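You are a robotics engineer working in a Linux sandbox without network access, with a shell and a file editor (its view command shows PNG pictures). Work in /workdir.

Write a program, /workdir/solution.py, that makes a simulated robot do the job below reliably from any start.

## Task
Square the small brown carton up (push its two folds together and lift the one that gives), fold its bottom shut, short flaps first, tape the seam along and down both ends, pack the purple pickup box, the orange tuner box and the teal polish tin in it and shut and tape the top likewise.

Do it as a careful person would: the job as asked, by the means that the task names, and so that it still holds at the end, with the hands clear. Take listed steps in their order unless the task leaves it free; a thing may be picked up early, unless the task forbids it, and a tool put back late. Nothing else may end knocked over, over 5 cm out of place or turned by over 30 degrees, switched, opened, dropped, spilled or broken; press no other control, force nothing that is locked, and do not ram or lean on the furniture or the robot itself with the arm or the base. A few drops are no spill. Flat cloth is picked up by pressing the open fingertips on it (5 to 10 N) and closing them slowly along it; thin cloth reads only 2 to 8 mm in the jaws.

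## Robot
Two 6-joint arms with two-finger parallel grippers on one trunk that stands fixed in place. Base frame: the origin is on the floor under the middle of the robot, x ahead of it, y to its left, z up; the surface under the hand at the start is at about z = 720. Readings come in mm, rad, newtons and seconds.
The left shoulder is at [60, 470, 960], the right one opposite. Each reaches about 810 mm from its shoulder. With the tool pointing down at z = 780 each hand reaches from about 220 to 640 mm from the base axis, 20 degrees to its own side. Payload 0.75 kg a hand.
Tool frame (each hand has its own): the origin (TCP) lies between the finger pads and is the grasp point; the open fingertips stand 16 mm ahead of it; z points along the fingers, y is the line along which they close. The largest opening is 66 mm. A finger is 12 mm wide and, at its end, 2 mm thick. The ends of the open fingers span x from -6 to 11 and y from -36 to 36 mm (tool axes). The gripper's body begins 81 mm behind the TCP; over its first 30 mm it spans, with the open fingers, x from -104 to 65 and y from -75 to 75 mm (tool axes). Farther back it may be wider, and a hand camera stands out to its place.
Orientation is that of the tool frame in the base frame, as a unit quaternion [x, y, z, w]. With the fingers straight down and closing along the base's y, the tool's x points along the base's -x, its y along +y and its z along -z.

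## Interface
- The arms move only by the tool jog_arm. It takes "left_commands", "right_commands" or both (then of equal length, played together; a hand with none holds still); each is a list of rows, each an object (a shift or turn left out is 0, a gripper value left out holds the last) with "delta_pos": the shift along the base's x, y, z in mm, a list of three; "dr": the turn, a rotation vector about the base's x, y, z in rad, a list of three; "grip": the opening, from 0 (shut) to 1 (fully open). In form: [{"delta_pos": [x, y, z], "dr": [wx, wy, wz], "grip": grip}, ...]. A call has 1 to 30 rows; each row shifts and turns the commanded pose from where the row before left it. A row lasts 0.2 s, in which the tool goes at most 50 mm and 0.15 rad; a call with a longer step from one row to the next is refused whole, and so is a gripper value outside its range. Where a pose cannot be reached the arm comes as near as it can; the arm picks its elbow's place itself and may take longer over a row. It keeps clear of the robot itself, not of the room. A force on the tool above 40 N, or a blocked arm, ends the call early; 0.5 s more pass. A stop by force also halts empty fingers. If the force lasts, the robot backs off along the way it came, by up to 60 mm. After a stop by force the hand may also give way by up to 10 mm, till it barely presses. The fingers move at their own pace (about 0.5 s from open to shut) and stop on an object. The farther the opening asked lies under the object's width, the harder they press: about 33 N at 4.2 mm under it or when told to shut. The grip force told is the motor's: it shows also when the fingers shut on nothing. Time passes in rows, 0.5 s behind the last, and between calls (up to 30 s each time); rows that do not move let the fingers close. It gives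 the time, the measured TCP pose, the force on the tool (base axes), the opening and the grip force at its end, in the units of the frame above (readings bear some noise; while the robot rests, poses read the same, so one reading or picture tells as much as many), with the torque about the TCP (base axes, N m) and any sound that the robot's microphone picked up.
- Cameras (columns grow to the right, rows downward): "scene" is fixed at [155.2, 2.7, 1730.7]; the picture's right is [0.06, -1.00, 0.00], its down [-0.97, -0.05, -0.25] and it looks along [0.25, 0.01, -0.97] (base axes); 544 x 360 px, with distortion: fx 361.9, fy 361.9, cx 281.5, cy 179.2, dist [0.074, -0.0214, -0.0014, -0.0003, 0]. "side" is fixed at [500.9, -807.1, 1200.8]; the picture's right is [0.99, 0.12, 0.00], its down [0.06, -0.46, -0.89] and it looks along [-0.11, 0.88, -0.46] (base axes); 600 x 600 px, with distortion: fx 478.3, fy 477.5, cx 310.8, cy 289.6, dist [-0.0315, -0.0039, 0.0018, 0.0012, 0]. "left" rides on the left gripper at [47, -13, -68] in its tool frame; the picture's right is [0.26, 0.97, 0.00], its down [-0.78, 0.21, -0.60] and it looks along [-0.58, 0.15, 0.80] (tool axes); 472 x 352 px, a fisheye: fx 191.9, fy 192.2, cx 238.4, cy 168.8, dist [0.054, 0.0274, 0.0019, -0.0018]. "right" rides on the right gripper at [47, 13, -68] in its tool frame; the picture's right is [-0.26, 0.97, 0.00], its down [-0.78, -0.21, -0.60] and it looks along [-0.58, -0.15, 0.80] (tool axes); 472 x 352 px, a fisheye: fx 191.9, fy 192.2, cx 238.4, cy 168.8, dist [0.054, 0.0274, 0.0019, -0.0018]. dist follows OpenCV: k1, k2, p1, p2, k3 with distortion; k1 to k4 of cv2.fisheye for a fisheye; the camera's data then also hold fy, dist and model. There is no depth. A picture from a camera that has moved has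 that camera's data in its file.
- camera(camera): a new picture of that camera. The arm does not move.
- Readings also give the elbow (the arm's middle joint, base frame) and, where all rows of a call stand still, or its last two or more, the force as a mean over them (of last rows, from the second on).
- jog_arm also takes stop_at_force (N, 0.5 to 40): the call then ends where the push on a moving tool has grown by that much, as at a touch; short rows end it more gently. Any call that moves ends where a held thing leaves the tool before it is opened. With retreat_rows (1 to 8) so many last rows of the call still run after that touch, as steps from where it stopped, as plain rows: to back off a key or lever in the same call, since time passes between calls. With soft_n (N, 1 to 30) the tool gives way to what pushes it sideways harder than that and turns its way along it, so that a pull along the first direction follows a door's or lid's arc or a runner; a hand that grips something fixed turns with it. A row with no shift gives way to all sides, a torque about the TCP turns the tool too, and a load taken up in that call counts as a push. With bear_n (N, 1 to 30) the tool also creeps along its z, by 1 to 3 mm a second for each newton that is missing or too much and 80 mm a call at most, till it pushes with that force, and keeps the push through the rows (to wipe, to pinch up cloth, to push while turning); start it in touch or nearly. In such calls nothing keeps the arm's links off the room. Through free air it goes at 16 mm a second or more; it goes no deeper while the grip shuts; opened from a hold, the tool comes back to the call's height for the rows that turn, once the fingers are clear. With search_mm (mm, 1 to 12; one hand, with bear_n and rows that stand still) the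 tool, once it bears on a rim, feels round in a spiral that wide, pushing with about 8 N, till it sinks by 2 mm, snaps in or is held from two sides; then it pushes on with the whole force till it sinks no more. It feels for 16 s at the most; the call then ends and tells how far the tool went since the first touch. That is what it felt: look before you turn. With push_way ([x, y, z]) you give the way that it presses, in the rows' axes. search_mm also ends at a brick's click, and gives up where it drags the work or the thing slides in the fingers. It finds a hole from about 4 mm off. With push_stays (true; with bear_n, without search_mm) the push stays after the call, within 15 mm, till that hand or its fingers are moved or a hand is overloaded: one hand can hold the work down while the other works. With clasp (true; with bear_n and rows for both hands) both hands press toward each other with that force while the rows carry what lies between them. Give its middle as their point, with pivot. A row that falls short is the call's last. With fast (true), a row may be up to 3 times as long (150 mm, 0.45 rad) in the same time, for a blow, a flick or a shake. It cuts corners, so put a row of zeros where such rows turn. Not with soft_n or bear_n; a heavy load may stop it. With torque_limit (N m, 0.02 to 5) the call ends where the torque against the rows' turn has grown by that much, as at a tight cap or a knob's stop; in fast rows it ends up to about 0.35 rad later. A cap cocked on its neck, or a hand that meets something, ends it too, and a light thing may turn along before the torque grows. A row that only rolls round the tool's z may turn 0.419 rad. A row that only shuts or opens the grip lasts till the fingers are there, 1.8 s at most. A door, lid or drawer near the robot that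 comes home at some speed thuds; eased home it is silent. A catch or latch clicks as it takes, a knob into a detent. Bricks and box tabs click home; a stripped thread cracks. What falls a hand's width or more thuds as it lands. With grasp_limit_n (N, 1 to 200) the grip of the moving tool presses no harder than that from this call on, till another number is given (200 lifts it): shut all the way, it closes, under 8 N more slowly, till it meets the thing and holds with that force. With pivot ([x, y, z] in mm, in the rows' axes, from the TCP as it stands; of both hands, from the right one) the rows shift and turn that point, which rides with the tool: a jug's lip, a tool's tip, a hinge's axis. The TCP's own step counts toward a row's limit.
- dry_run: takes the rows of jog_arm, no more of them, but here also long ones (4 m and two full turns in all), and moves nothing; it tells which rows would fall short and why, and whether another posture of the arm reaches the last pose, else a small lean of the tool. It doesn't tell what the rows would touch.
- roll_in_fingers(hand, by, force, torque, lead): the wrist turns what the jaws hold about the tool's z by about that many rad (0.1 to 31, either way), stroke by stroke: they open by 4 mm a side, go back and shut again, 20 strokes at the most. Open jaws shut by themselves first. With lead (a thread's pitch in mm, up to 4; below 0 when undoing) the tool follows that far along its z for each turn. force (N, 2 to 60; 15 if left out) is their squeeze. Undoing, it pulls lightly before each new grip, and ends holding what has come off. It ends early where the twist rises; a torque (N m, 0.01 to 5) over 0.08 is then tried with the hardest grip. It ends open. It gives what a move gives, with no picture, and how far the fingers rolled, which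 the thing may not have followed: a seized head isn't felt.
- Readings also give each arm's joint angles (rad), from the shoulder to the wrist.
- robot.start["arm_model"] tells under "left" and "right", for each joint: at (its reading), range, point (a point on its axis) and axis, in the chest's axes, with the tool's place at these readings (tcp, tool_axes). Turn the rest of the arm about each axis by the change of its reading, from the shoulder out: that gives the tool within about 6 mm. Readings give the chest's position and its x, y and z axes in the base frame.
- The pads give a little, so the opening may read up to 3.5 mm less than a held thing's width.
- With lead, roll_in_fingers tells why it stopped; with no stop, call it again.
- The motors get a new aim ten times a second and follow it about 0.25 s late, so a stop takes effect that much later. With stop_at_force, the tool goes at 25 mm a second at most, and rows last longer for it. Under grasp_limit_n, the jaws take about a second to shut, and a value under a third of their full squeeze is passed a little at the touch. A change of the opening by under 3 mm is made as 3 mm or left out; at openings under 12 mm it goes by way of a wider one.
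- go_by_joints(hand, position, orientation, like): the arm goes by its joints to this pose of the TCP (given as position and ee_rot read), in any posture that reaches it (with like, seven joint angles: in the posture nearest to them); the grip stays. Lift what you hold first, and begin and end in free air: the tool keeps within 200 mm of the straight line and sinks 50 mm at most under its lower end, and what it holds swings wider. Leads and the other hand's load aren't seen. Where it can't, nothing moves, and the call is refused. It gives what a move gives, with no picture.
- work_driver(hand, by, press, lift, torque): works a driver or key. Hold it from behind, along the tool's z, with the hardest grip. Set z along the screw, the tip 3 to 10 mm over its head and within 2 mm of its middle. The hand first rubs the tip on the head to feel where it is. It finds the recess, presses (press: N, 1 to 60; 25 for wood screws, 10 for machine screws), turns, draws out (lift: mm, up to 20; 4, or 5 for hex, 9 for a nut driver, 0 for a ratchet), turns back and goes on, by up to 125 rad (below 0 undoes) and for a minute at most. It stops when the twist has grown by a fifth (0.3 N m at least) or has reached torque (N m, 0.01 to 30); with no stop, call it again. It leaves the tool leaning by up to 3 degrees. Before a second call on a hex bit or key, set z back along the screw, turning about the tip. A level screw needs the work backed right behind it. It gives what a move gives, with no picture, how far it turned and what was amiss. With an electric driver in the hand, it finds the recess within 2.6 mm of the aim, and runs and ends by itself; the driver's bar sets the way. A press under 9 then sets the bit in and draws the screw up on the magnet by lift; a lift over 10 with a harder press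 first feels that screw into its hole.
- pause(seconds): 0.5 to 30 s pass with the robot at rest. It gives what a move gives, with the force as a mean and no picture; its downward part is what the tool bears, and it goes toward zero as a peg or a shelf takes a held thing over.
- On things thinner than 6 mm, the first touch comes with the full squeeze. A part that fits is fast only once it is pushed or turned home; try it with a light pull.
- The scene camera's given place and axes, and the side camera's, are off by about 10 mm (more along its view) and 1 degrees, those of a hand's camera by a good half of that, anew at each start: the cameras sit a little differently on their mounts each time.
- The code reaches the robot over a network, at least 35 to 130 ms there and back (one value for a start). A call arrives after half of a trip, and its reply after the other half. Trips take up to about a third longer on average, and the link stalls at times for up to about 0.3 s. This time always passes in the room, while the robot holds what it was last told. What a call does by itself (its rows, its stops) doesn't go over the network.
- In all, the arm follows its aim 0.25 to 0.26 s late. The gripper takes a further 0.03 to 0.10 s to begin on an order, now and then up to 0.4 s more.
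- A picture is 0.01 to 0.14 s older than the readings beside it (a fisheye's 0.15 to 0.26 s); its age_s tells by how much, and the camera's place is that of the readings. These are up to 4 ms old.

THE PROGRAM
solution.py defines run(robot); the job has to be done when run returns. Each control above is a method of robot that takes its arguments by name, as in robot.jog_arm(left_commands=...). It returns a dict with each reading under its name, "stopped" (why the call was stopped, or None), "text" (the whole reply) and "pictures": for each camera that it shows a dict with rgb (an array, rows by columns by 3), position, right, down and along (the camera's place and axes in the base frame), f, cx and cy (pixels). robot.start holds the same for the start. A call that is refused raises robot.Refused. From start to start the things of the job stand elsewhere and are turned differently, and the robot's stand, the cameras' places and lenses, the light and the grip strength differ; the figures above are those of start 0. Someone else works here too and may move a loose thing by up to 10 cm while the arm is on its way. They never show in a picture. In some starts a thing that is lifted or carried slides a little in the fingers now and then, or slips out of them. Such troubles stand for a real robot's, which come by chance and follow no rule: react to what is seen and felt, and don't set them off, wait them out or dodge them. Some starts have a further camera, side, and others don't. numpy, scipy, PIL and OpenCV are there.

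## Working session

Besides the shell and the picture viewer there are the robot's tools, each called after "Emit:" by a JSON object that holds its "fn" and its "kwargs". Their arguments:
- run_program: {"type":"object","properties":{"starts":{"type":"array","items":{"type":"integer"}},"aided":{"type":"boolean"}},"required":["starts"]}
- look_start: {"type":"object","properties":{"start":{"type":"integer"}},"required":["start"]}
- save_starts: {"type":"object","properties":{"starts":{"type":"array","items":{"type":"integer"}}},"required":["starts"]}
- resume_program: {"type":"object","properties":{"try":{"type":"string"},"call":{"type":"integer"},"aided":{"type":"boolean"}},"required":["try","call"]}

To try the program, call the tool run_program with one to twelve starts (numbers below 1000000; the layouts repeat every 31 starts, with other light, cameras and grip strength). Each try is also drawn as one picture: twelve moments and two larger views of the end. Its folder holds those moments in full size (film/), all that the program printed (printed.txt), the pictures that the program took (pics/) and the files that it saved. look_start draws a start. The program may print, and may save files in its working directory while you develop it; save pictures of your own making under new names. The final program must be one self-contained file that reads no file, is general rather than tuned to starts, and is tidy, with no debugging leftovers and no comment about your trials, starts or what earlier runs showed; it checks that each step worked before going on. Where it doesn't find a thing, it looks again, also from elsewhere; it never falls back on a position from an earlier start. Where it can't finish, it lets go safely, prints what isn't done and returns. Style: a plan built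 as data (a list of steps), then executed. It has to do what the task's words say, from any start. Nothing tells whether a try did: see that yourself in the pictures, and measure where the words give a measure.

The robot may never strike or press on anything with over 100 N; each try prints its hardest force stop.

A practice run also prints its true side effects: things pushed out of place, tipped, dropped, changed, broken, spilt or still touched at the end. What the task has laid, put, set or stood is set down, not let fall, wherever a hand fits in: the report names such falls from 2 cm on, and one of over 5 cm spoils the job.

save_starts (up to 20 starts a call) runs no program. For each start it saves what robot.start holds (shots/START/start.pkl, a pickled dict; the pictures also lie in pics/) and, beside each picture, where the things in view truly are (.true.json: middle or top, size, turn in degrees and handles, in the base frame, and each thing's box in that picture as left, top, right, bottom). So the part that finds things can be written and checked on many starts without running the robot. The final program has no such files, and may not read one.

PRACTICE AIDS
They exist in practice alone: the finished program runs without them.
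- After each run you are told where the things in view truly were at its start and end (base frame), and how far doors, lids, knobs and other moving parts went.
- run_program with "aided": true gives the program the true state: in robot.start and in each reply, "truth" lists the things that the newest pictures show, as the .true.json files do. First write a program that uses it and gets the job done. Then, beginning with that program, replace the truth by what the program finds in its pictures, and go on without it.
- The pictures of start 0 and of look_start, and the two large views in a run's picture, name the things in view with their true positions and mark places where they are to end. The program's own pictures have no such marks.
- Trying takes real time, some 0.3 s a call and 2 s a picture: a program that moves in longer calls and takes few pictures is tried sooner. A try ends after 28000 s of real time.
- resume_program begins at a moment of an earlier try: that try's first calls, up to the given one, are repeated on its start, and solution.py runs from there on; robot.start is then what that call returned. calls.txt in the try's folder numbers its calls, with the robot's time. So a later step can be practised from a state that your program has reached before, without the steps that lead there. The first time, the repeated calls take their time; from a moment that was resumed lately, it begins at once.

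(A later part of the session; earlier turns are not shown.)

```bash
cd /workdir; cat src/g_square.py src/k_fallen.py
```

```text
# ---------------------------------------------------------------------------------------------------------------------
# Squaring the carton up and standing it on end
# ---------------------------------------------------------------------------------------------------------------------
WORK = (385, -135, -57)
PUSH, DIP = 18, 48
SHEARS = (86, 80, 92, 74, 68, 55, 30, 2)
OPENING = [(8, PUSH), (14, PUSH), (20, 15), (30, 10), (38, 7), *((angle, 5) for angle in range(45, 121, 5)), (125, 6), (131, 7)]


def squeezing(fold, way, angle, widest, push):
    """Both hands at the folds of the lying carton, which stands open by the angle and has been open by the widest."""
    share, rise = np.interp(widest, (40, 100), (0, 1)), 0.75 * max(0, angle - 90)
    hinge = at_height(fold, TABLE) + way * (LONG + 45 * share)
    hang = Z * np.interp(angle, (45, 70), (0, 10))
    near = hinge + hang / 2 - LONG * (way * cosd(rise) - Z * sind(rise))
    far = hinge + hang + Z * 2 + SHORT * (way * cosd(angle - rise) + Z * sind(angle - rise))
    force = unit(far - near) * push
    backstop = aim(azimuth(way), np.interp(widest, (40, 75, 125), (18, 40, 44)))
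    lifter = aim(azimuth(-way), np.interp(angle, (45, 90, 125), (24, 56, 66)))
    return (Pose.touching(near - way * 12 + Z * min(4, 20 * share), backstop, TIP_LOW, 40,
                          force * 0.75 - Z * 14 * (widest <= 40 and push > 0)),
            Pose.touching(far, lifter, TIP_HIGH, 40, -force))


def opening_paths(job, carton):
    way = carton.axes[:, 0]
    fold = carton.at(-1, -1) - way * 9
    first = squeezing(fold, way, carton.shear, carton.shear, 0)
    stages = [squeezing(fold, way, angle, angle, push) for angle, push in ((2, PUSH), (40, 7), (75, 5), (100, 5), (131, 7))]
    return job.both([(first[0] + Z * 60, first[1] + (way * 18 + Z * 60)), *stages, squeezing(fold, way, 60, 131, 0)])


def raising(job, carton):
    """The right hand's way to a pinch on the lying carton's short bottom flap, and on with it till it stands."""
    out, goal = carton.axes[:, 2], standing_carton(*job.work, BOTTOM).moved([0, 0, 180])
    x, z = out * sind(DIP) - carton.slant * cosd(DIP), -out * cosd(DIP) - carton.slant * sind(DIP)
    pinch = Pose(carton.hinge(RIGHT, BOTTOM)[0] + out * (FLAP - 22) - carton.slant * 12, np.column_stack([x, np.cross(z, x), z]), 40)
    whole = turn_between(carton.axes, goal.axes)
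    stages = [replace(carton, middle=carton.middle + Z * 60)] + [
        replace(carton, middle=at_height(carton.middle + (goal.middle - carton.middle) * share, TABLE + 185),
                axes=rotation(whole * share) @ carton.axes) for share in np.linspace(0, 1, 7)[1:]]
    return [pinch + (Z * 40 - z * 66), pinch.back(60), pinch] + [carton.holding(pinch, stage) for stage in [*stages, goal]]


def opening_effort(job, carton):
    tube = carton.moved([*carton.axes[:2, 0] * 36, 0]).sheared(82)
    return (job.effort(opening_paths(job, carton), 'carton') + job.effort({job.right: raising(job, tube)}, 'carton') / 2
            + lack(room_for(carton, job.obstacles('carton')), 25) + lack(room_for(tube, [PLATE, *job.obstacles('carton')]), 25))


def sliding(job, carton, goal):
    """The cost and the flat carton's places on its way to the goal: straight, or in a bow round what is in the way."""
    def bowed(bow):
        places = [carton.moved([way[0] * share ** bow, way[1] * share ** (1 / bow), whole * share])
                  for share in np.linspace(0, 1, 5)]
        return lack(min(room_for(place, job.obstacles('carton')) for place in places[1:-1]), 10) + abs(bow - 1) / 50, places

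    way, whole = goal.middle - carton.middle, wrap(goal.yaw - carton.yaw)
    return min(map(bowed, (1, 2, 0.5) if norm(way) > 20 else (1,)), key=lambda option: option[0])


def dragging(job, carton, goal):
    """The cost and the poses of pressing on the flat carton and sliding it to the goal. A turn takes both hands."""
    def paths(bearing, lean):
        off_axis = bearing - whole / 2 - carton.yaw
        reach = 1 / max(abs(cosd(off_axis)) / 155, abs(sind(off_axis)) / 102)
        spokes = {job.left: (0, reach, lean), job.right: (180, 100, 10)} if abs(whole) > 1 else {job.right: (94, 0, 0)}
        poses = {hand: [] for hand in spokes}
        for place, (hand, (offset, radius, tilt)) in product(places, spokes.items()):
            spoke = bearing + offset + wrap(place.yaw - carton.yaw) - whole / 2
            point = at_height(place.middle + heading(spoke) * radius, TABLE + 9)
            poses[hand].append(Pose.touching(point, aim(spoke + 180, tilt), TIP_LOW, JAWS, -Z * (8 if radius else 13)))
        poses = {hand: [replace(path[0] + Z * 50, force=(0, 0, 0)), *path] for hand, path in poses.items()}
        return crowding + job.effort(poses, 'carton') + abs(bearing - 116) / 200 + (lean - 12) / 60, poses

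    whole, (crowding, places) = wrap(goal.yaw - carton.yaw), sliding(job, carton, goal)
    options = product((116, 102, 88), (12, 26)) if abs(whole) > 1 else [(116, 12)]
    return min((paths(*option) for option in options), key=lambda option: option[0])


def drag(job, goal):
    _, paths = dragging(job, job.carton, goal)
    for hand, path in paths.items():
        job.reach(hand, path, 'carton')
    job.check('carton')
    job.settle({hand: path[0] + -Z * 36 for hand, path in paths.items()})
    for hand, path in paths.items():
        job.feel(hand, path[1])
    job.settle({hand: path[1:] for hand, path in paths.items()}, within=4, speed=45, spin=14)
    sh(job, 'slid to %s %d' % (goal.middle.round(), goal.yaw), *paths)
    job.release(*paths)
    job.shift({hand: Z * 50 for hand in paths})
    job.see('carton', goal)


def with_gun_aside(job, best_place):
    """The least cost of a piece of work and its place, after sliding the gun aside if it is in the way."""
    def cost(by):
        roomier = copy(job)
        roomier.things = {**job.things, 'gun': job.gun_home.moved([0, -by, 0])}
        return best_place(roomier)[0] + by / 100

    best = best_place(job)
    if best[0] > 1:
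        least, by = min((cost(by), by) for by in (60, 95))
        if least < best[0]:
            slide_gun(job, job.gun_home.moved([0, -by, 0]))
            return best_place(job)
    return best


def lay_out(job):
    """Slide the flat carton to where both hands have room to square it up."""
    def placed(place, yaw):
        return job.carton.placed(vec(*place[:2], 0), yaw)

    def turning_effort(place):
        room = min(room_for(placed(place, yaw + needed * share), job.obstacles('carton')) for share in np.linspace(0, 1, 7))
        return dragging(job, placed(place, yaw), placed(place, yaw + stroke))[0] + lack(room, 20) + norm(place - here) / 400

    def best_place(job):
        """A place that also serves when the carton comes to lie a little askew."""
        def effort(values, askew=0):
            return opening_effort(job, placed(values, values[2] + askew))

        _, first = minimise(effort, range(385, 480, 30), range(-240, -90, 35), range(-100, -50, 15))
        return descend(lambda values: effort(values, -4) + effort(values, 4), first, (15, 15, 6))

    if not job.carton.flat:
        return
    _, best = with_gun_aside(job, best_place)
    least = opening_effort(job, placed(best, best[2]))
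    log('  best', best, round(least, 2), 'now', round(opening_effort(job, job.carton), 2))
    for slack in np.linspace(0.15, 1, 14):
        here, yaw, needed = job.carton.middle[:2], job.carton.yaw, wrap(best[2] - job.carton.yaw)
        stroke = np.clip(needed, -45, 45)
        if not job.carton.flat or opening_effort(job, job.carton) < least + slack:
            return
        cost, place = descend(lambda place: opening_effort(job, placed(place, yaw)), best[:2], (16, 16))
        if cost < least + slack - 0.05 or abs(needed) < 3:
            if norm(here - place) < 8:
                return
            drag(job, placed(place, yaw))
        elif needed == stroke and dragging(job, job.carton, placed(best, best[2]))[0] < 0.6:
            drag(job, placed(best, best[2]))
        else:
            cost, hub = minimise(turning_effort, range(300, 440, 40), range(-220, -80, 40))
            drag(job, placed(hub, yaw + stroke * (norm(here - hub) < 16 or turning_effort(here) < cost + 0.3)))
    raise Trouble('the flat carton does not slide as it should')


def square_up(job):
    """Push the two folds together, lift the right one and bend the walls so far over that they stay open."""
    left, right = job.hands
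    job.work = site(job, *WORK)
    if job.carton.shear > 62:
        return
    lay_out(job)
    for hand, path in opening_paths(job, job.carton).items():
        job.reach(hand, path, 'carton')
    carton = job.check('carton', left, right)
    way, start = carton.axes[:, 0], 2 if carton.flat else carton.shear
    fold = carton.at(-1, -1) - way * 9
    backstop, lifter = squeezing(fold, way, start, min(start, 40), 0)
    job.settle({left: backstop + Z * 11, right: lifter + (way * 18 + Z * 9)})
    job.feel(left, backstop)
    if carton.flat:
        job.feel(right, lifter + (way * 18 - Z * 1.6))
        job.move({right: lifter + way * 18}, speed=15)
        sh(job, 'down %s %s' % (left.bias, right.bias), left, right)
        for push in (0.1, 4, 11, PUSH, PUSH):
            job.move(job.both([squeezing(fold, way, 2, 2, push)]), speed=20)
            off = right.at.p - right.goal.p
            sh(job, 'ramp', left, right)
            if left.at.p[2] > left.goal.p[2] + 5 or norm(left.at.p - left.goal.p) > 20:
                raise Trouble('the left fingers have slipped over the fold')
            right.learn(way * (off @ way))
            right.sag = right.sag - Z * np.clip(off[2] / 2, -2, 2)
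    stages = [(start, 0)] * (not carton.flat) + [stage for stage in OPENING if stage[0] >= start]
    for part in (stages[:2], stages[2:5], stages[5:]):
        job.move(job.both([squeezing(fold, way, angle, angle, push) for angle, push in part]), speed=40)
        rs(job, 'th%d' % part[-1][0])
        if right.miss @ way < -24:
            raise Trouble('the right fingers have slipped over the fold')
    job.wait(9)
    job.move(job.both([squeezing(fold, way, angle, 131, max(0, angle - 70) / 18) for angle in range(125, 59, -5)]), speed=50)
    job.shift({left: Z * 6 - way * 10, right: way * 50})
    job.shift({left: Z * 150 - way * 30, right: Z * 60})
    job.things['carton'] = tube = carton.moved([*way[:2] * 36, 0]).sheared(80)
    if job.see('carton', *map(tube.sheared, SHEARS)).shear <= 62:
        raise Trouble('the carton has not opened')


def make_room(job):
    """Push the lying carton along by its upper flap's edge, till the hand fits between it and the robot."""
    def room(by):
        q = hand.track(raising(job, job.carton.moved([*-out[:2] * by, 0]))[:3], False)[0]
        return hand.clearance(q, [], 40).min()

    hand = job.right
    for _ in range(3):
        out = job.carton.axes[:, 2]
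        if room(0) > 13:
            return
        by = next((by for by in range(10, 130, 5) if room(by) > 22), 130)
        edge = Pose.touching(job.carton.hinge(BACK, BOTTOM)[0] + out * FLAP - Z * 14, aim(azimuth(-out), 12), TIP_HIGH, JAWS)
        above, ready, end = edge + (out * 22 + Z * 50), edge + out * 22, edge + -out * by
        job.reach(hand, [above, ready, end], 'carton')
        job.check('carton')
        job.settle({hand: ready}, speed=70)
        job.settle({hand: end}, speed=30)
        sh(job, 'nudged %d' % by, hand)
        job.move({hand: [end + out * 20, end + (out * 20 + Z * 50)]}, speed=70)
        job.see('carton', job.carton.moved([*-out[:2] * by, 0]))
    raise Trouble('the carton lies too near the robot')


def stand_up(job):
    """Pinch a bottom flap and stand the carton on its top flaps."""
    hand = job.right
    if not job.carton.lying:
        return
    make_room(job)
    job.reach(hand, raising(job, job.carton), 'carton')
    _, before, pinch, *carry, end = raising(job, job.check('carton', hand))
    job.settle({hand: [before, pinch]}, speed=70)
    job.grasp(hand, 'flap', 0.3, 8)
    sh(job, 'pinched', hand)
    job.move({hand: carry[0]}, speed=70)
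    job.settle({hand: [*carry[1:], end + Z * 12]}, speed=110, spin=28)
    sh(job, 'low', hand)
    job.move({hand: end}, speed=20)
    job.let_go(hand, 36)
    sh(job, 'down', hand)
    job.shift({hand: -end.R[:, 2] * 80}, speed=80)
    job.things['carton'] = stood = standing_carton(*job.work, BOTTOM)
    job.see('carton', *(stood.sheared(shear) for shear in (76, 64, 88)))


def cornering(carton, hand, tilt, back=0, push=0):
    """Open fingers astride an upright edge: the far left one for the left hand, the near right one for the right hand."""
    along = carton.axes[:, 0] * hand.side
    across = np.cross(along, Z)
    corner = carton.middle - along * (LONG / 2 + CARD) - across * (SHORT / 2 + CARD) + Z * (34 if carton.upper_end == TOP else -12)
    return Pose.touching(corner + unit(along + across) * (20 - back), aim(azimuth(along + across), tilt), TIP_HIGH, 40,
                         unit(along * LONG + across * SHORT) * push)


def site(job, x, y, yaw):
    """A place for the standing carton, shifted sideways as far as the things beside it call for."""
    def cost(shift):
        return lack(room_for(standing_carton(x, y + shift, yaw, TOP), job.obstacles('carton', *goods())), 36) + abs(shift) / 120

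    return x, y + min(range(-30, 61, 5), key=cost), yaw


def bring(job, *place, ease=1):
    """Slide the standing carton to a place between both hands, unless it is near enough."""
    def path(carton, hand, tilt):
        stroke = np.clip(yaw - carton.yaw, -30, 30)
        stages = [carton.moved(np.r_[(x, y) - carton.middle[:2], stroke] * share) for share in (0, 0.5, 1)]
        return [cornering(carton, hand, tilt, 56) + Z * 60, cornering(carton, hand, tilt, 48), cornering(carton, hand, tilt, 3),
                *(cornering(stage, hand, tilt, 0, 4) for stage in stages), cornering(stages[-1], hand, tilt, 45)]

    x, y, yaw = site(job, *place)
    for slack in (1, 1, 1.3, 1.6, 2, 2.3):
        if max(norm(job.carton.middle[:2] - (x, y)) / 14, abs(yaw - job.carton.yaw) / 4) < max(slack, ease):
            return
        tilts, start = {}, job.carton
        for hand in job.hands:
            tilts[hand] = min((52, 60, 44, 36), key=lambda tilt: round(job.effort({hand: path(start, hand, tilt)}, 'carton'), 1)
                              + max(0, 52 - tilt) / 16 * (start.upper_end == TOP))
            job.reach(hand, path(start, hand, tilts[hand]), 'carton')
        carton = job.check('carton')
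        _, ready, near, *stages, back = zip(*(path(carton, hand, tilts[hand]) for hand in job.hands))
        job.settle(job.both([ready]))
        job.move(job.both([near]), speed=40)
        sh(job, 'near', *job.hands)
        job.move(job.both(stages), speed=35, spin=10)
        sh(job, 'shoved', *job.hands)
        job.release(*job.hands)
        job.move(job.both([back, [pose + Z * 60 for pose in back]]), speed=80)
        job.see('carton', carton.placed(vec(x, y, 0), carton.yaw + np.clip(yaw - carton.yaw, -30, 30)))
    raise Trouble('the carton does not slide into place')


# ---------------------------------------------------------------------------------------------------------------------
# Recovering the gun after it has slipped out of the hand
# ---------------------------------------------------------------------------------------------------------------------
GUN_LOOKOUTS = [(480, 650, 1060, 0, 20, 0), (480, 400, 1060, 0, 20, 0), (280, 400, 1060, 0, 8, 0)]
FREE_SPOT, BUTT, HANGING = vec(445, -490, 0), vec(-112, -18, 0), 264

# Stages of laying the hanging gun down: its lean, how far its end has trailed, the height to spare and the hand's tilt.
LAYING = [(0, 0, 32, 25), (25, 12, 14, 25), (45, 15, 19, 20), (65, 15, 27, 10), (90, 15, 35, 0)]


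def find_fallen_gun(job):
    hand = job.right
    job.park()
    views = job.views(hand, fixed=['scene'])
    for row in GUN_LOOKOUTS:
        job.go(hand, posture(hand, row))
        views += job.views(hand, fixed=())
    gun = spot_fallen([job.masked(view, 'gun') for view in views], vec(540, -500, 0), 380)
    if not gun:
        raise Trouble('the gun is not to be seen')
    job.things['gun'] = gun
    rf(job, 'found')
    return gun


def easiest(job, paths, favour=0.02):
    """Bring the right hand to the start of the easiest of the paths, favouring the first ones. Gives the rest of it."""
    costs = [job.effort({job.right: path}, 'gun') + lack(600 - max(map(job.right.span, path)), 60) + k * favour
             for k, path in enumerate(paths)]
    path = paths[int(np.argmin(costs))]
    log('  easiest', round(min(costs), 2), path[1].p.round(), path[1].R[:, 2].round(2), max(map(job.right.span, path)))
    job.reach(job.right, path, 'gun')
    return path[1:]


def reaching_out(hand, point, yaws):
    """Poses at the point, turned to any of the yaws, with the fingers pointing more or less away from the shoulder."""
    return [Pose(point, turn(np.cross(point - hand.shoulder, Z), tilt) @ aim(yaw, 0)) for tilt in (0, 12, 24, 36) for yaw in yaws]


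def topple(job, gun):
    """Tip the gun off its edge with a rising push: onto its side plate, unless that leads well away from the free spot."""
    hand, way = job.right, gun.axes[:, 2] * np.sign(gun.axes[:, 2] @ (FREE_SPOT - gun.middle) - 80)
    poses = reaching_out(hand, at_height(gun.point(*Gun.ROLL), TABLE + 106), gun.yaw + np.arange(0, 360, 90))
    beside, *push = easiest(job, [[replace(pose + (way * ahead + Z * up), gap=0) for ahead, up in (
        (-55, 60), (-55, -30), (45, 25), (45, 60))] for pose in poses])
    job.settle({hand: beside}, speed=70)
    job.move({hand: push}, speed=50)


def haul(job, gun):
    """Slide the gun to the free spot by its handle or its roller; rather by the nearer, as the other may lie on something."""
    hand, way = job.right, at_height(FREE_SPOT - gun.middle, 0)
    ends = sorted([(gun.point(-80, -18, 0), 0), (gun.point(137, -46, 0), -30)], key=lambda end: end[0][0])
    poses = [pose for point, askew in ends for pose in reaching_out(
        hand, at_height(point, TABLE + 31), azimuth(gun.axes @ heading(askew)) + vec(0, 180))]
    grip, end = easiest(job, [[replace(pose.back(90), gap=JAWS), pose, pose + way] for pose in poses], 0.05)
    job.settle({hand: grip}, speed=60)
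    job.grasp(hand, 'gun', 10, 55)
    rf(job, 'hauling')
    job.move({hand: end}, speed=70)
    rf(job, 'hauled')
    job.let_go(hand, JAWS)
    job.things['gun'] = gun.placed(FREE_SPOT, gun.yaw)
    job.move({hand: end.back(90)}, speed=90)


def lay_over(job, gun):
    """Lift the gun by the butt till it hangs, turn it, and lay it toward the robot with its roller's end trailing."""
    def path(roll):
        grip = Pose(at_height(gun.point(*BUTT), TABLE + (27 if upset else 35)), aim(yaw, 0, roll))
        up, last = grip.p + gun.axes[:, 0] * 110 + Z * (HANGING + 15), yaw + np.clip(wrap(-yaw), -162, 162)
        turning = [Pose(up, aim(angle, 0, roll)) for angle in np.linspace(yaw, last, 5)]
        laying = [Pose(FREE_SPOT + heading(last) * (125 - HANGING * sind(lean) - trail) + Z * (TABLE + HANGING * cosd(lean) + high),
                       aim(last, tilt, roll)) for lean, trail, high, tilt in LAYING]
        return [replace(grip + Z * 90, gap=JAWS), grip, *turning, *laying]

    hand, upset = job.right, gun.axes[2, 2] < 0
    yaw = gun.yaw + 180 * upset
    grip, *way = easiest(job, [path(0), path(180)])
    job.settle({hand: grip}, speed=60)
    job.grasp(hand, 'gun', 14, 30, 15)
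    rf(job, 'butt')
    job.move({hand: way[:-4]}, speed=70, spin=30)
    rf(job, 'hanging')
    job.move({hand: way[-4:]}, speed=60)
    rf(job, 'laid')
    job.let_go(hand, JAWS)
    job.things['gun'] = job.gun_home.placed(FREE_SPOT - 40 * X, 0)
    job.shift({hand: Z * 90}, speed=90)


def recover_gun(job):
    """Bring the gun back to lying flat within easy reach, with its handle toward the robot."""
    for _ in range(7):
        gun = find_fallen_gun(job)
        ready = gun.axes[2, 2] > 0.5 and abs(gun.yaw) < 25
        if abs(gun.axes[2, 2]) < 0.5:
            topple(job, gun)
        elif norm((gun.middle - FREE_SPOT)[:2]) > (90 if ready else 45):
            haul(job, gun)
        elif not ready:
            lay_over(job, gun)
        else:
            job.gun_astray = False
            job.find_again('gun')
            return
    raise Trouble('the gun does not come to lie as it should')
```

```bash
cd /workdir; cat src/h_flaps.py; awk '$1>=700 && $1<=790' runs/099_start3036/log.txt | cut -c1-230
```

```text
# ---------------------------------------------------------------------------------------------------------------------
# Folding the upper flaps of the standing carton
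# ---------------------------------------------------------------------------------------------------------------------
HANDED = 1
STANCES = list(product((0, -8, 8), (54, 48, 60)))


def pinching(carton, wall, roll, bend):
    """The hand's pose with a short flap, bent so far, between its fingers."""
    hinge, out = carton.hinge(wall)
    return Pose(hinge + Z * (FLAP - 20), aim(azimuth(out) + roll, 0)).turned(np.cross(out, Z), bend, hinge)


def set_in_place(job, goal, wall=RIGHT, bend=0):
    """Carry the carton by a short flap to the goal, then bend that flap in while turning its wall square."""
    def path(carton, roll):
        first = carton.upper_bends[wall]
        pinch, end = (pinching(place, wall, roll, first) for place in (carton, goal.sheared(carton.shear)))
        bent = [pinching(goal.sheared(shear), wall, roll, angle)
                for shear, angle in np.linspace((carton.shear, first), (95, bend), 5)[1:] if bend]
        return [replace(pinch.back(60), gap=36), pinch, pinch + Z * 14, end + Z * 14, end, *bent]

    hand = job.right
    roll = min((90, -90), key=lambda roll: job.effort({hand: path(job.carton, roll)}, 'carton'))
    job.reach(hand, path(job.carton, roll), 'carton')
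    above, pinch, lifted, over, down, *bent = path(job.check('carton', hand), roll)
    job.settle({hand: above.toward(pinch, 0.25)}, speed=70)
    job.move({hand: pinch}, speed=60)
    job.grasp(hand, 'flap', 0.3, 8)
    job.settle({hand: [lifted, over]}, speed=60, spin=20)
    job.move({hand: down}, speed=25)
    sh(job, 'down', hand)
    if bend:
        job.move({hand: bent}, spin=16)
        job.wait(3)
        sh(job, 'bent', hand)
        job.move({hand: pinching(goal.sheared(92), wall, roll, bend * 0.55)}, spin=18)
    job.let_go(hand, 40)
    job.shift({hand: -hand.at.R[:, 2] * 80}, speed=80)
    bends = job.carton.upper_bends.copy()
    bends[wall] = max(bends[wall], bend * 0.55)
    job.see('carton', *(goal.bent(*bends).sheared(shear) for shear in ((88, 79) if bend else (90,))))


def from_end(carton, hand, stance, depth, side, height, roll=0, gap=0, force=(0, 0, 0)):
    """A hand that reaches in from its own end of the carton, swerved and tilted by the stance.

    Its inner fingertip lies so far in from that end, in from the hand's own long flap, and above the hinges."""
    along = carton.axes[:, 0] * hand.side
    inward = np.cross(Z, along) * HANDED
    R = aim(azimuth(along) + stance[0], stance[1])
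    point = carton.middle + along * (depth - LONG / 2) + inward * (side - SHORT / 2) + Z * (LONG_HINGE + height)
    return Pose.touching(point, turn(np.cross(Z, inward), roll) @ R, TIP + Y * np.sign(R[:, 1] @ inward) * gap / 2, gap,
                         along * force[0] + inward * force[1] - Z * force[2])


def short_push(carton, hand, stance):
    bend = carton.upper_bends[LEFT if hand.side > 0 else RIGHT]
    arc = [from_end(carton, hand, stance, 45 * sind(angle) - 5 * cosd(angle), 70, 45 * cosd(angle) + 7 * sind(angle) - 3.5,
                    force=(push * cosd(angle), 0, push * sind(angle)))
           for angle, push in (*zip((0, 15, 30), (0, 0, 1) if bend > 15 else (3, 6, 5)), (50, 2), (70, 3), (90, 4), (104, 4))]
    under = [from_end(carton, hand, stance, depth, 70, height) for depth, height in (
        ((-75, 90), (-70, 24)) if bend < -12 else ((-35, 90), (-25, 42)))]
    return [*under, *arc, from_end(carton, hand, stance, 5, 70, 45), from_end(carton, hand, stance, -35, 70, 90)]


def spreading(carton, hand, stance):
    """Shut fingers inside a long flap, which bend it out of the short flaps' way."""
    return [from_end(carton, hand, (stance[0], stance[1] - 8), *place) for place in (
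        (85, 30, 130), (100, 28, 52), (100, -20, 48), (100, 22, 55), (85, 22, 130))]


def forking(carton, hand, stance):
    """Open fingers astride a long flap: the inner one holds the short flap down, the outer one rolls the long flap over."""
    def on_rim(roll, gap, side, push, down=14):
        pose = from_end(carton, hand, stance, 38, side, 0, roll, gap, (0, push, down))
        finger = gripper_parts(gap, hand.side)[0 if pose.contact[1] > 0 else 1] @ pose.R.T + pose.p - pose.point()
        tips, roots, along = finger[:4], finger[8:12], carton.axes[:, 0] * hand.side
        share = (-38 - tips @ along) / ((roots - tips) @ along)
        return pose + -Z * ((tips + (roots - tips) * share[:, None])[:, 2].min() + 2)

    return [from_end(carton, hand, stance, *place, gap=JAWS) for place in ((-35, 34, 90), (-25, 34, 36), (20, 34, 30))] + [
        on_rim(*stage) for stage in ((0, 66, 34, 0), (22, 66, 35, 1), (36, 64, 37, 4), (46, 57, 39, 5), (54, 46, 42, 4),
                                     (58, 35, 44, 3), (61, 24, 46, 2), (61, 24, 46, 0, 0), (60, 36, 45, 0, 0),
                                     (58, 48, 43, 0, 0), (56, 60, 42, 0, 0))] + [
        from_end(carton, hand, stance, depth, 42, height, 56, 60) for depth, height in ((38, 9), (-30, 14), (-40, 70))]


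def long_push(carton, hand, stance):
    stance = (stance[0], stance[1] - 8)
    arc = [from_end(carton, hand, stance, 100, 46 * sind(bend) - 4 * cosd(bend), 46 * cosd(bend) + 7 * sind(bend),
                    force=(0, push * cosd(bend), push * sind(bend)))
           for bend, push in ((15, 0), (30, 2), (45, 4), (60, 5), (75, 6), (90, 8))]
    return [from_end(carton, hand, stance, 70, -20, 120), from_end(carton, hand, stance, 100, -12, 55), *arc,
            from_end(carton, hand, stance, 100, 5, 60), from_end(carton, hand, stance, 60, -10, 130)]


def see_short_flaps(job):
    """See from both ends whether each short flap leans out, stands upright or is folded."""
    views = job.views(*job.hands, fixed=['scene'])
    for wall in RIGHT, LEFT:
        bends = job.carton.upper_bends
        job.look('carton', views, [job.carton.bent(*np.where(np.arange(4) == wall, bend, bends)) for bend in (-35, 0, 28, 62)])


def best_stance(job, carton, hand, moves):
    """The least cost at which the hand makes the moves, and the stance for it."""
    return min((job.effort({hand: moves(carton, hand, stance)}, 'carton') + k / 50, stance) for k, stance in enumerate(STANCES))


def folding_site(job):
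    """The place for folding, drawn back toward the robot where the right hand would else be short of room."""
    def cost(back):
        farthest = standing_carton(*site(job, x - back + 12, y, yaw - back / 5 + 4), TOP)
        return best_stance(job, farthest, job.right, forking)[0] + back / 15

    x, y, yaw = WORK
    back = min((0, 12, 24), key=cost)
    return x - back, y, yaw - back / 5


def take_stance(job, moves):
    """Bring both hands to where they can best make the moves, and give their paths after a last look."""
    stances = {hand: best_stance(job, job.carton, hand, moves)[1] for hand in job.hands}
    for hand in job.hands:
        job.reach(hand, moves(job.carton, hand, stances[hand]), 'carton')
    log('  stances', *stances.values())
    if job.carton.upper_bends[[FRONT, BACK]].max() < 15:
        see_short_flaps(job)
    carton = job.check('carton', *job.hands)
    return list(zip(*(moves(carton, hand, stances[hand]) for hand in job.hands)))


def follow(job, pairs, bearing=False, **options):
    """Move both hands on, then make up for how far each has been pushed aside. Bearing hands find their own height."""
    job.move(job.both(pairs), **options)
    sh(job, '', *job.hands)
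    for hand in job.hands:
        hand.sag = hand.sag - np.clip(at_height(hand.miss, 0) * 0.4, -3, 3)
        if bearing:
            hand.learn(Z * np.clip(hand.miss[2], -5, 5))


def spread_long_flaps(job):
    _, inside, out, back, clear = take_stance(job, spreading)
    job.settle(job.both([inside]), speed=70)
    follow(job, [out], speed=30)
    job.move(job.both([back, clear]), speed=70)
    job.see('carton', job.carton.bent(*job.carton.upper_bends * (0, 1, 0, 1) - (8, 0, 8, 0)))


def push_short_flaps(job, start, ready, *rest):
    """Push both short flaps in from either end, unless they catch on the long ones."""
    *arc, back, clear = rest
    job.settle(job.both([ready]))
    follow(job, arc[:3], speed=25)
    if sum(hand.miss @ job.carton.axes[:, 0] * -hand.side for hand in job.hands) > 24:
        job.move(job.both([ready, start]), speed=60)
    else:
        follow(job, arc[3:5], speed=30)
        follow(job, arc[5:], speed=30)
        job.wait(4)
        job.release(*job.hands)
        job.move(job.both([back, clear]), speed=80)
        job.things['carton'] = job.carton.bent(0, 62, 0, 62)
    job.see('carton')


def fold_short_flaps(job):
    place = folding_site(job)
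    for wall in RIGHT, LEFT:
        if job.carton.upper_end == BOTTOM and (wall not in job.creased or job.carton.shear < 80):
            set_in_place(job, standing_carton(*site(job, *place), BOTTOM), wall, 51)
            job.creased.add(wall)
    if abs(job.carton.shear - 90) > 10:
        raise Trouble('the walls do not stand square')
    for again in (False, True, True):
        bring(job, *place, ease=1 + again)
        path = take_stance(job, short_push)
        front, right, back, left = job.carton.upper_bends
        if min(right, left) > 42:
            return
        if again or max(front, back) > 8:
            spread_long_flaps(job)
            path = take_stance(job, short_push)
        push_short_flaps(job, *path)
    raise Trouble('a short flap has not stayed folded')


def roll_long_flaps(job):
    """Roll the long flaps part of the way over the short ones, which would else stand in their way."""
    _, ready, over, *rolls, loose, out, clear = take_stance(job, forking)
    job.settle(job.both([ready]))
    job.move(job.both([over]), speed=50)
    sags, pressing, easing = [hand.sag for hand in job.hands], rolls[:-4], rolls[-4:]
    try:
        for pair in pressing:
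            follow(job, [pair], bearing=True, speed=35, spin=20)
        job.wait(5)
    except Trouble as trouble:
        print(f'rolling the long flaps: {trouble}')
        easing = easing[1:]
    job.left.sag, job.right.sag = sags
    for pair in easing:
        job.move(job.both([pair]), speed=40)
        sh(job, 'eased', *job.hands)
    job.move(job.both([loose]), speed=30)
    sh(job, 'loose', *job.hands)
    job.move(job.both([out, clear]), speed=60)
    job.see('carton', *(job.carton.bent(long, short, long, short) for long, short in ((27, 85), (12, 72), (0, 62))))
    if job.carton.upper_bends[[FRONT, BACK]].min() < 12:
        raise Trouble('a long flap has not come over the short ones')


def fold_long_flaps(job):
    roomy = max(best_stance(job, job.carton, hand, forking)[0] for hand in job.hands) < 1.6
    bring(job, *folding_site(job), ease=1 + roomy)
    if job.carton.upper_bends[[FRONT, BACK]].min() < 20:
        roll_long_flaps(job)
    _, ready, *arc, back, clear = take_stance(job, long_push)
    job.settle(job.both([ready]))
    for part in (arc[:2], arc[2:4], arc[4:]):
        follow(job, part, speed=30)
    job.wait(5)
    job.release(*job.hands)
    job.move(job.both([back, clear]), speed=80)
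    job.see('carton', job.carton.bent(54, 87, 54, 87), job.carton.bent(30, 80, 30, 80))
    if job.carton.upper_bends[[FRONT, BACK]].min() < 42:
        raise Trouble('a long flap has not stayed folded')
701  stances (0, 60) (-8, 54)
705  look carton m0.63 n404 err [0 0 0] th0 [0 -3 -1 -3] C[381 -137 772] d-56 th88 T[1 64 -1 67] B[90 90 90 0]
705  look carton m0.62 n404 err [0 0 0] th0 [0 -2 -1 -3] C[381 -137 772] d-56 th88 T[1 64 -1 67] B[90 90 90 0]
710  look carton m0.62 n540 err [0 0 0] th0 [0 -3 -1 -3] C[381 -137 772] d-56 th88 T[1 64 -1 67] B[90 90 90 0]
715  ! left hand out of reach, approached as far as the arm can: row 4 (row 4: the arm would meet the robot's body; short by 11.0 mm and 0.017 rad)
716  ! left hand out of reach, approached as far as the arm can: row 1 (row 1: the arm would meet the robot's body; short by 20.0 mm and 0.035 rad)
716 rolling the long flaps: a pose was out of reach
717  ! stopped in row 9 (right hand): the held thing left the tool; the commanded pose is now the measured one 
718 eased l e[-18 -7 0] f[-6 6 -2] o35 r e[12 -8 10] f[6 -2 1] o36 C[382 -158 772] d-74 th89 T[14 79 12 81] B[90 90 90 0]
719 eased l e[-8 -5 6] f[0 -2 -3] o48 r e[3 2 12] f[0 -1 -2] o48 C[384 -156 772] d-76 th89 T[4 76 5 71] B[90 90 90 0]
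720 eased l e[1 -1 5] f[1 -1 -2] o60 r e[3 2 11] f[0 -1 -2] o60 C[384 -156 772] d-76 th89 T[4 77 1 72] B[90 90 90 0]
721 loose l e[1 -2 5] f[2 -2 -2] o60 r e[3 2 12] f[-2 -1 0] o60 C[384 -156 772] d-76 th89 T[4 77 1 70] B[90 90 90 0]
730  look carton m0.64 n260 err [1 0 1] th1 [2 1 0 64] C[398 -164 772] d-74 th89 T[0 66 1 0]
730 fold the long top flaps: a long flap has not come over the short ones
730 TROUBLE [('fold_long_flaps', 2016), ('roll_long_flaps', 2009)] [(520, 'purple pickup box'), (650, 'purple pickup box'), (650, 'orange tuner box'), (650, 'teal polish tin'), (717, 'purple pickup box'), (717, 'teal polish tin'),
735  l e[-1 0 0] f[0 0 -1] r e[-2 1 -2] f[1 -1 -1] C[398 -164 772] d-74 th89 T[0 66 1 0]
739  look carton m0.67 n257 err [-1 0 0] th0 [1 1 1 64] C[398 -164 772] d-74 th89 T[0 66 1 0]
745  look carton m0.67 n209 err [-1 0 0] th0 [0 1 1 -3] C[398 -164 772] d-74 th89 T[1 66 1 67] B[90 90 0 0]
749 near l e[3 1 5] f[-4 5 1] o39 r e[0 -1 -2] f[-2 -2 1] o40 C[398 -164 772] d-74 th89 T[1 66 1 67] B[90 90 90 0]
750 shoved l e[0 1 2] f[4 0 -3] o39 r e[-2 1 -2] f[-4 -5 3] o40 C[383 -132 772] d-57 th89 T[1 66 1 67] B[90 90 90 0]
758  look carton m0.64 n245 err [1 0 0] th0 [0 3 -1 -3] C[382 -133 772] d-57 th89 T[1 66 1 67]
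764  stances (-8, 60) (-8, 54)
768  look carton m0.65 n402 err [0 0 0] th1 [0 -3 0 -3] C[383 -132 772] d-57 th89 T[1 66 1 67] B[90 90 90 0]
768  look carton m0.64 n401 err [0 0 0] th0 [0 -3 0 -3] C[383 -132 772] d-57 th89 T[1 66 1 67] B[90 90 90 0]
773  look carton m0.65 n527 err [0 0 0] th0 [0 -2 0 -3] C[383 -132 772] d-57 th89 T[1 66 1 67] B[90 90 90 0]
777  ! left hand out of reach, approached as far as the arm can: row 6 (row 6: the arm would meet the robot's body; short by 4.0 mm and 0.0 rad)
777  l e[0 0 0] f[-2 4 17] r e[-4 -5 -7] f[-1 -2 19] C[383 -132 772] d-57 th89 T[1 119 1 114] B[90 90 90 0]
778  l e[0 1 -4] f[-4 5 33] o64 r e[-1 1 -1] f[3 1 16] C[383 -132 772] d-57 th89 T[1 107 1 104] B[90 90 90 0]
779  l e[-1 1 2] f[-4 0 30] o63 r e[0 2 4] f[5 3 18] o64 C[383 -132 772] d-57 th89 T[6 95 3 93] B[90 90 90 0]
780  l e[-3 0 0] f[-10 10 31] o56 r e[2 3 2] f[10 5 13] o56 C[383 -132 772] d-57 th89 T[16 87 14 89] B[90 90 90 0]
781  l e[-4 0 1] f[-9 7 30] o45 r e[3 1 2] f[10 6 15] o45 C[383 -132 772] d-57 th89 T[30 85 30 86] B[90 90 90 0]
782  l e[-4 -1 -1] f[-7 5 30] o32 r e[3 0 0] f[10 5 16] o33 C[383 -133 772] d-57 th89 T[41 87 42 87] B[90 90 90 0]
783  l e[-6 -2 1] f[-8 7 30] o22 r e[5 -2 1] f[10 6 16] o22 C[382 -133 772] d-58 th89 T[51 88 51 88] B[90 90 90 0]
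785 eased l e[-5 -2 1] f[-2 1 4] o22 r e[7 -2 5] f[2 1 0] o25 C[382 -134 772] d-58 th89 T[45 87 50 87] B[90 90 90 0]
786 eased l e[-4 -1 1] f[1 -3 6] o36 r e[5 -1 4] f[2 0 -1] o36 C[383 -135 772] d-58 th89 T[36 87 40 86] B[90 90 90 0]
787 eased l e[-2 1 0] f[1 -4 6] o47 r e[3 0 1] f[-1 0 -3] o48 C[383 -136 772] d-58 th89 T[27 86 30 85] B[90 90 90 0]
788 eased l e[-1 1 -1] f[1 -1 7] o59 r e[3 0 2] f[-1 0 -3] o60 C[384 -136 772] d-58 th89 T[27 85 27 85] B[90 90 90 0]
789 loose l e[-1 0 2] f[-4 10 17] o58 r e[3 0 3] f[-3 -1 0] o60 C[384 -137 772] d-58 th89 T[27 85 27 85] B[90 90 90 0]
```

```bash
cd /workdir; grep -H "robot's body" runs/09[0-9]_start*/log.txt | cut -c1-210 | tail -40; echo; for r in runs/099_start* runs/097_start*; do echo -n "$r: "; grep "stances" $r/log.txt | cut -d' ' -f1,4- | tr '\n' ';'; echo; done
```

```text
runs/091_start77/log.txt:122  ! right hand out of reach, approached as far as the arm can: row 1 (row 1: the arm would meet the robot's body; short by 20.0 mm and 0.0 rad)
runs/093_start94/log.txt:716  ! left hand out of reach, approached as far as the arm can: row 7 (row 7: the arm would meet the robot's body; short by 6.0 mm and 0.0 rad)
runs/093_start94/log.txt:748  ! left hand out of reach, approached as far as the arm can: row 7 (row 7: the arm would meet the robot's body; short by 6.0 mm and 0.0 rad)
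runs/093_start95/log.txt:132  ! right hand out of reach, approached as far as the arm can: row 5 (row 5: the arm would meet the robot's body; short by 10.0 mm and 0.017 rad)
runs/093_start95/log.txt:153  ! right hand out of reach, approached as far as the arm can: row 5 (row 5: the arm would meet the robot's body; short by 10.0 mm and 0.017 rad)
runs/093_start95/log.txt:174  ! right hand out of reach, approached as far as the arm can: row 5 (row 5: the arm would meet the robot's body; short by 9.0 mm and 0.017 rad)
runs/093_start95/log.txt:180  ! right hand out of reach, approached as far as the arm can: row 1 (row 1: the arm would meet the robot's body; short by 4.0 mm and 0.017 rad)
runs/094_start122/log.txt:812  ! left hand out of reach, approached as far as the arm can: row 7 (row 7: the arm would meet the robot's body; short by 7.0 mm and 0.017 rad)
runs/094_start150/log.txt:721  ! left hand out of reach, approached as far as the arm can: row 7 (row 7: the arm would meet the robot's body; short by 5.0 mm and 0.0 rad)
runs/095_start128/log.txt:1097  ! left hand out of reach, approached as far as the arm can: row 7 (row 7: the arm would meet the robot's body; short by 6.0 mm and 0.0 rad)
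runs/095_start143/log.txt:674  ! left hand out of reach, approached as far as the arm can: row 7 (row 7: the arm would meet the robot's body; short by 6.0 mm and 0.0 rad)
runs/097_start3026/log.txt:767  ! left hand out of reach, approached as far as the arm can: row 7 (row 7: the arm would meet the robot's body; short by 4.0 mm and 0.0 rad)
runs/097_start3030/log.txt:107  ! left hand out of reach, approached as far as the arm can: row 1 (row 1: the arm would meet the robot's body; short by 13.0 mm and 0.0 rad)
runs/097_start3030/log.txt:114  ! left hand out of reach, approached as far as the arm can: row 1 (row 1: the arm would meet the robot's body; short by 6.0 mm and 0.017 rad)
runs/097_start3030/log.txt:115  ! left hand out of reach, approached as far as the arm can: row 3 (row 3: the arm would meet the robot's body; short by 13.0 mm and 0.0 rad)
runs/099_start3036/log.txt:715  ! left hand out of reach, approached as far as the arm can: row 4 (row 4: the arm would meet the robot's body; short by 11.0 mm and 0.017 rad)
runs/099_start3036/log.txt:716  ! left hand out of reach, approached as far as the arm can: row 1 (row 1: the arm would meet the robot's body; short by 20.0 mm and 0.035 rad)
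runs/099_start3036/log.txt:777  ! left hand out of reach, approached as far as the arm can: row 6 (row 6: the arm would meet the robot's body; short by 4.0 mm and 0.0 rad)
runs/099_start3057/log.txt:856  ! left hand out of reach, approached as far as the arm can: row 7 (row 7: the arm would meet the robot's body; short by 5.0 mm and 0.0 rad)

runs/099_start3021: 191 (0, 54) (0, 54);214 (0, 54) (0, 54);227 (8, 48) (-8, 48);262 (0, 54) (0, 54);684 (0, 54) (0, 54);710 (0, 54) (0, 54);725 (-8, 60) (-8, 48);764 (0, 54) (0, 54);
runs/099_start3022: 193 (0, 54) (0, 54);216 (0, 54) (0, 54);229 (8, 48) (-8, 48);263 (0, 54) (0, 54);666 (0, 54) (0, 54);690 (0, 54) (0, 54);705 (0, 60) (-8, 48);743 (0, 54) (0, 54);
runs/099_start3035: 196 (0, 54) (0, 54);220 (0, 54) (0, 54);233 (8, 48) (-8, 48);269 (0, 54) (0, 54);684 (0, 54) (0, 54);710 (0, 54) (0, 54);725 (-8, 60) (-8, 54);763 (0, 54) (0, 54);
runs/099_start3036: 188 (0, 54) (0, 54);211 (0, 54) (0, 54);226 (-8, 60) (-8, 48);263 (0, 54) (0, 54);660 (0, 54) (0, 54);686 (0, 54) (0, 54);701 (0, 60) (-8, 54);764 (-8, 60) (-8, 54);801 (0, 54) (0, 54);
runs/099_start3041: 195 (0, 54) (0, 54);218 (0, 54) (0, 54);231 (8, 48) (-8, 48);266 (0, 54) (0, 54);685 (0, 48) (0, 54);709 (0, 48) (0, 54);724 (-8, 60) (-8, 54);762 (0, 54) (0, 54);
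runs/099_start3047: 193 (0, 54) (0, 54);216 (0, 54) (0, 54);231 (8, 48) (-8, 48);267 (0, 54) (0, 54);696 (0, 54) (0, 54);722 (0, 54) (0, 54);737 (-8, 60) (-8, 48);776 (0, 54) (0, 54);
runs/099_start3048: 195 (0, 54) (0, 54);219 (0, 54) (0, 54);232 (8, 48) (-8, 48);268 (0, 54) (0, 54);707 (0, 54) (0, 54);733 (0, 54) (0, 54);748 (-8, 60) (-8, 48);786 (0, 54) (0, 54);
runs/099_start3049: 196 (0, 54) (0, 54);220 (0, 54) (0, 54);233 (8, 48) (-8, 48);268 (0, 54) (0, 54);808 (0, 54) (0, 54);834 (0, 54) (0, 54);849 (-8, 60) (-8, 48);886 (0, 54) (0, 54);
runs/099_start3050: 194 (0, 54) (0, 54);217 (0, 54) (0, 54);230 (8, 48) (-8, 48);265 (0, 54) (0, 54);719 (0, 54) (0, 54);744 (0, 54) (0, 54);759 (-8, 60) (-8, 48);798 (0, 54) (0, 54);
runs/099_start3057: 193 (0, 54) (0, 54);217 (0, 54) (0, 54);230 (8, 48) (-8, 48);266 (0, 54) (0, 54);801 (0, 54) (0, 54);827 (0, 54) (0, 54);842 (-8, 60) (-8, 48);881 (0, 54) (0, 54);
runs/099_start3059: 210 (0, 54) (0, 54);234 (0, 54) (0, 54);247 (8, 48) (-8, 48);282 (0, 54) (0, 54);689 (0, 54) (0, 54);715 (0, 54) (0, 54);730 (0, 60) (-8, 48);768 (0, 54) (0, 54);
runs/099_start3061: 210 (0, 54) (0, 54);233 (0, 54) (0, 54);246 (0, 48) (-8, 48);282 (0, 54) (0, 54);777 (0, 54) (0, 54);801 (0, 54) (0, 54);816 (-8, 60) (-8, 48);854 (0, 54) (0, 54);
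runs/097_start3012: 196 (0, 54) (0, 54);220 (0, 54) (0, 54);233 (8, 48) (-8, 48);268 (0, 54) (0, 54);666 (0, 54) (0, 54);691 (0, 54) (0, 54);706 (-8, 60) (-8, 54);744 (0, 54) (0, 54);
runs/097_start3013: 209 (0, 54) (0, 54);233 (0, 54) (0, 54);248 (-8, 60) (-8, 48);285 (0, 54) (0, 60);746 (0, 54) (0, 54);772 (0, 54) (0, 54);787 (-8, 60) (0, 48);826 (0, 54) (0, 54);
runs/097_start3014: 203 (0, 54) (0, 54);227 (0, 54) (0, 54);242 (-8, 60) (-8, 48);280 (0, 54) (0, 54);687 (0, 54) (0, 54);712 (0, 54) (0, 54);727 (-8, 60) (-8, 54);765 (0, 54) (0, 54);
runs/097_start3016: 173 (0, 54) (0, 54);197 (0, 54) (0, 54);210 (8, 48) (-8, 48);245 (0, 54) (0, 54);681 (0, 54) (0, 54);707 (0, 54) (0, 54);722 (-8, 60) (-8, 54);760 (0, 54) (0, 54);
runs/097_start3017: 188 (0, 54) (0, 54);212 (0, 54) (0, 54);225 (8, 48) (-8, 48);260 (0, 54) (0, 54);715 (0, 54) (0, 54);742 (0, 54) (0, 54);757 (0, 60) (-8, 54);794 (0, 54) (0, 54);
runs/097_start3018: 232 (0, 54) (0, 54);255 (0, 54) (0, 54);268 (8, 48) (-8, 48);304 (0, 54) (0, 54);711 (0, 54) (0, 54);737 (0, 54) (0, 54);752 (0, 60) (-8, 54);791 (0, 54) (0, 54);
runs/097_start3019: 174 (0, 54) (0, 54);197 (0, 54) (0, 54);210 (8, 48) (-8, 48);246 (0, 54) (0, 54);636 (0, 54) (0, 54);662 (0, 54) (0, 54);677 (0, 60) (-8, 48);716 (0, 54) (0, 54);
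runs/097_start3023: 198 (0, 54) (0, 54);222 (0, 54) (0, 54);237 (-8, 60) (-8, 48);274 (0, 54) (0, 54);701 (0, 54) (0, 54);726 (0, 54) (0, 54);741 (-8, 60) (-8, 48);780 (0, 54) (0, 54);
runs/097_start3024: 247 (0, 54) (0, 54);271 (0, 54) (0, 54);286 (0, 60) (-8, 48);323 (0, 54) (0, 54);720 (0, 54) (0, 54);747 (0, 54) (0, 54);760 (0, 60) (0, 48);799 (0, 54) (0, 54);
runs/097_start3026: 194 (0, 54) (0, 54);218 (0, 54) (0, 54);231 (8, 48) (-8, 48);267 (0, 54) (0, 54);712 (0, 54) (0, 54);738 (0, 54) (0, 54);753 (-8, 60) (-8, 48);792 (0, 54) (0, 54);
runs/097_start3028: 196 (0, 54) (0, 54);220 (0, 54) (0, 54);233 (8, 48) (-8, 48);269 (0, 54) (0, 54);668 (0, 54) (0, 54);693 (0, 54) (0, 54);708 (-8, 60) (-8, 48);747 (0, 54) (0, 54);
runs/097_start3030: 326 (0, 54) (0, 54);350 (0, 54) (0, 54);363 (0, 48) (-8, 48);399 (0, 54) (0, 54);923 (0, 54) (0, 54);947 (0, 54) (0, 54);962 (0, 60) (-8, 48);1000 (0, 54) (0, 54);
```

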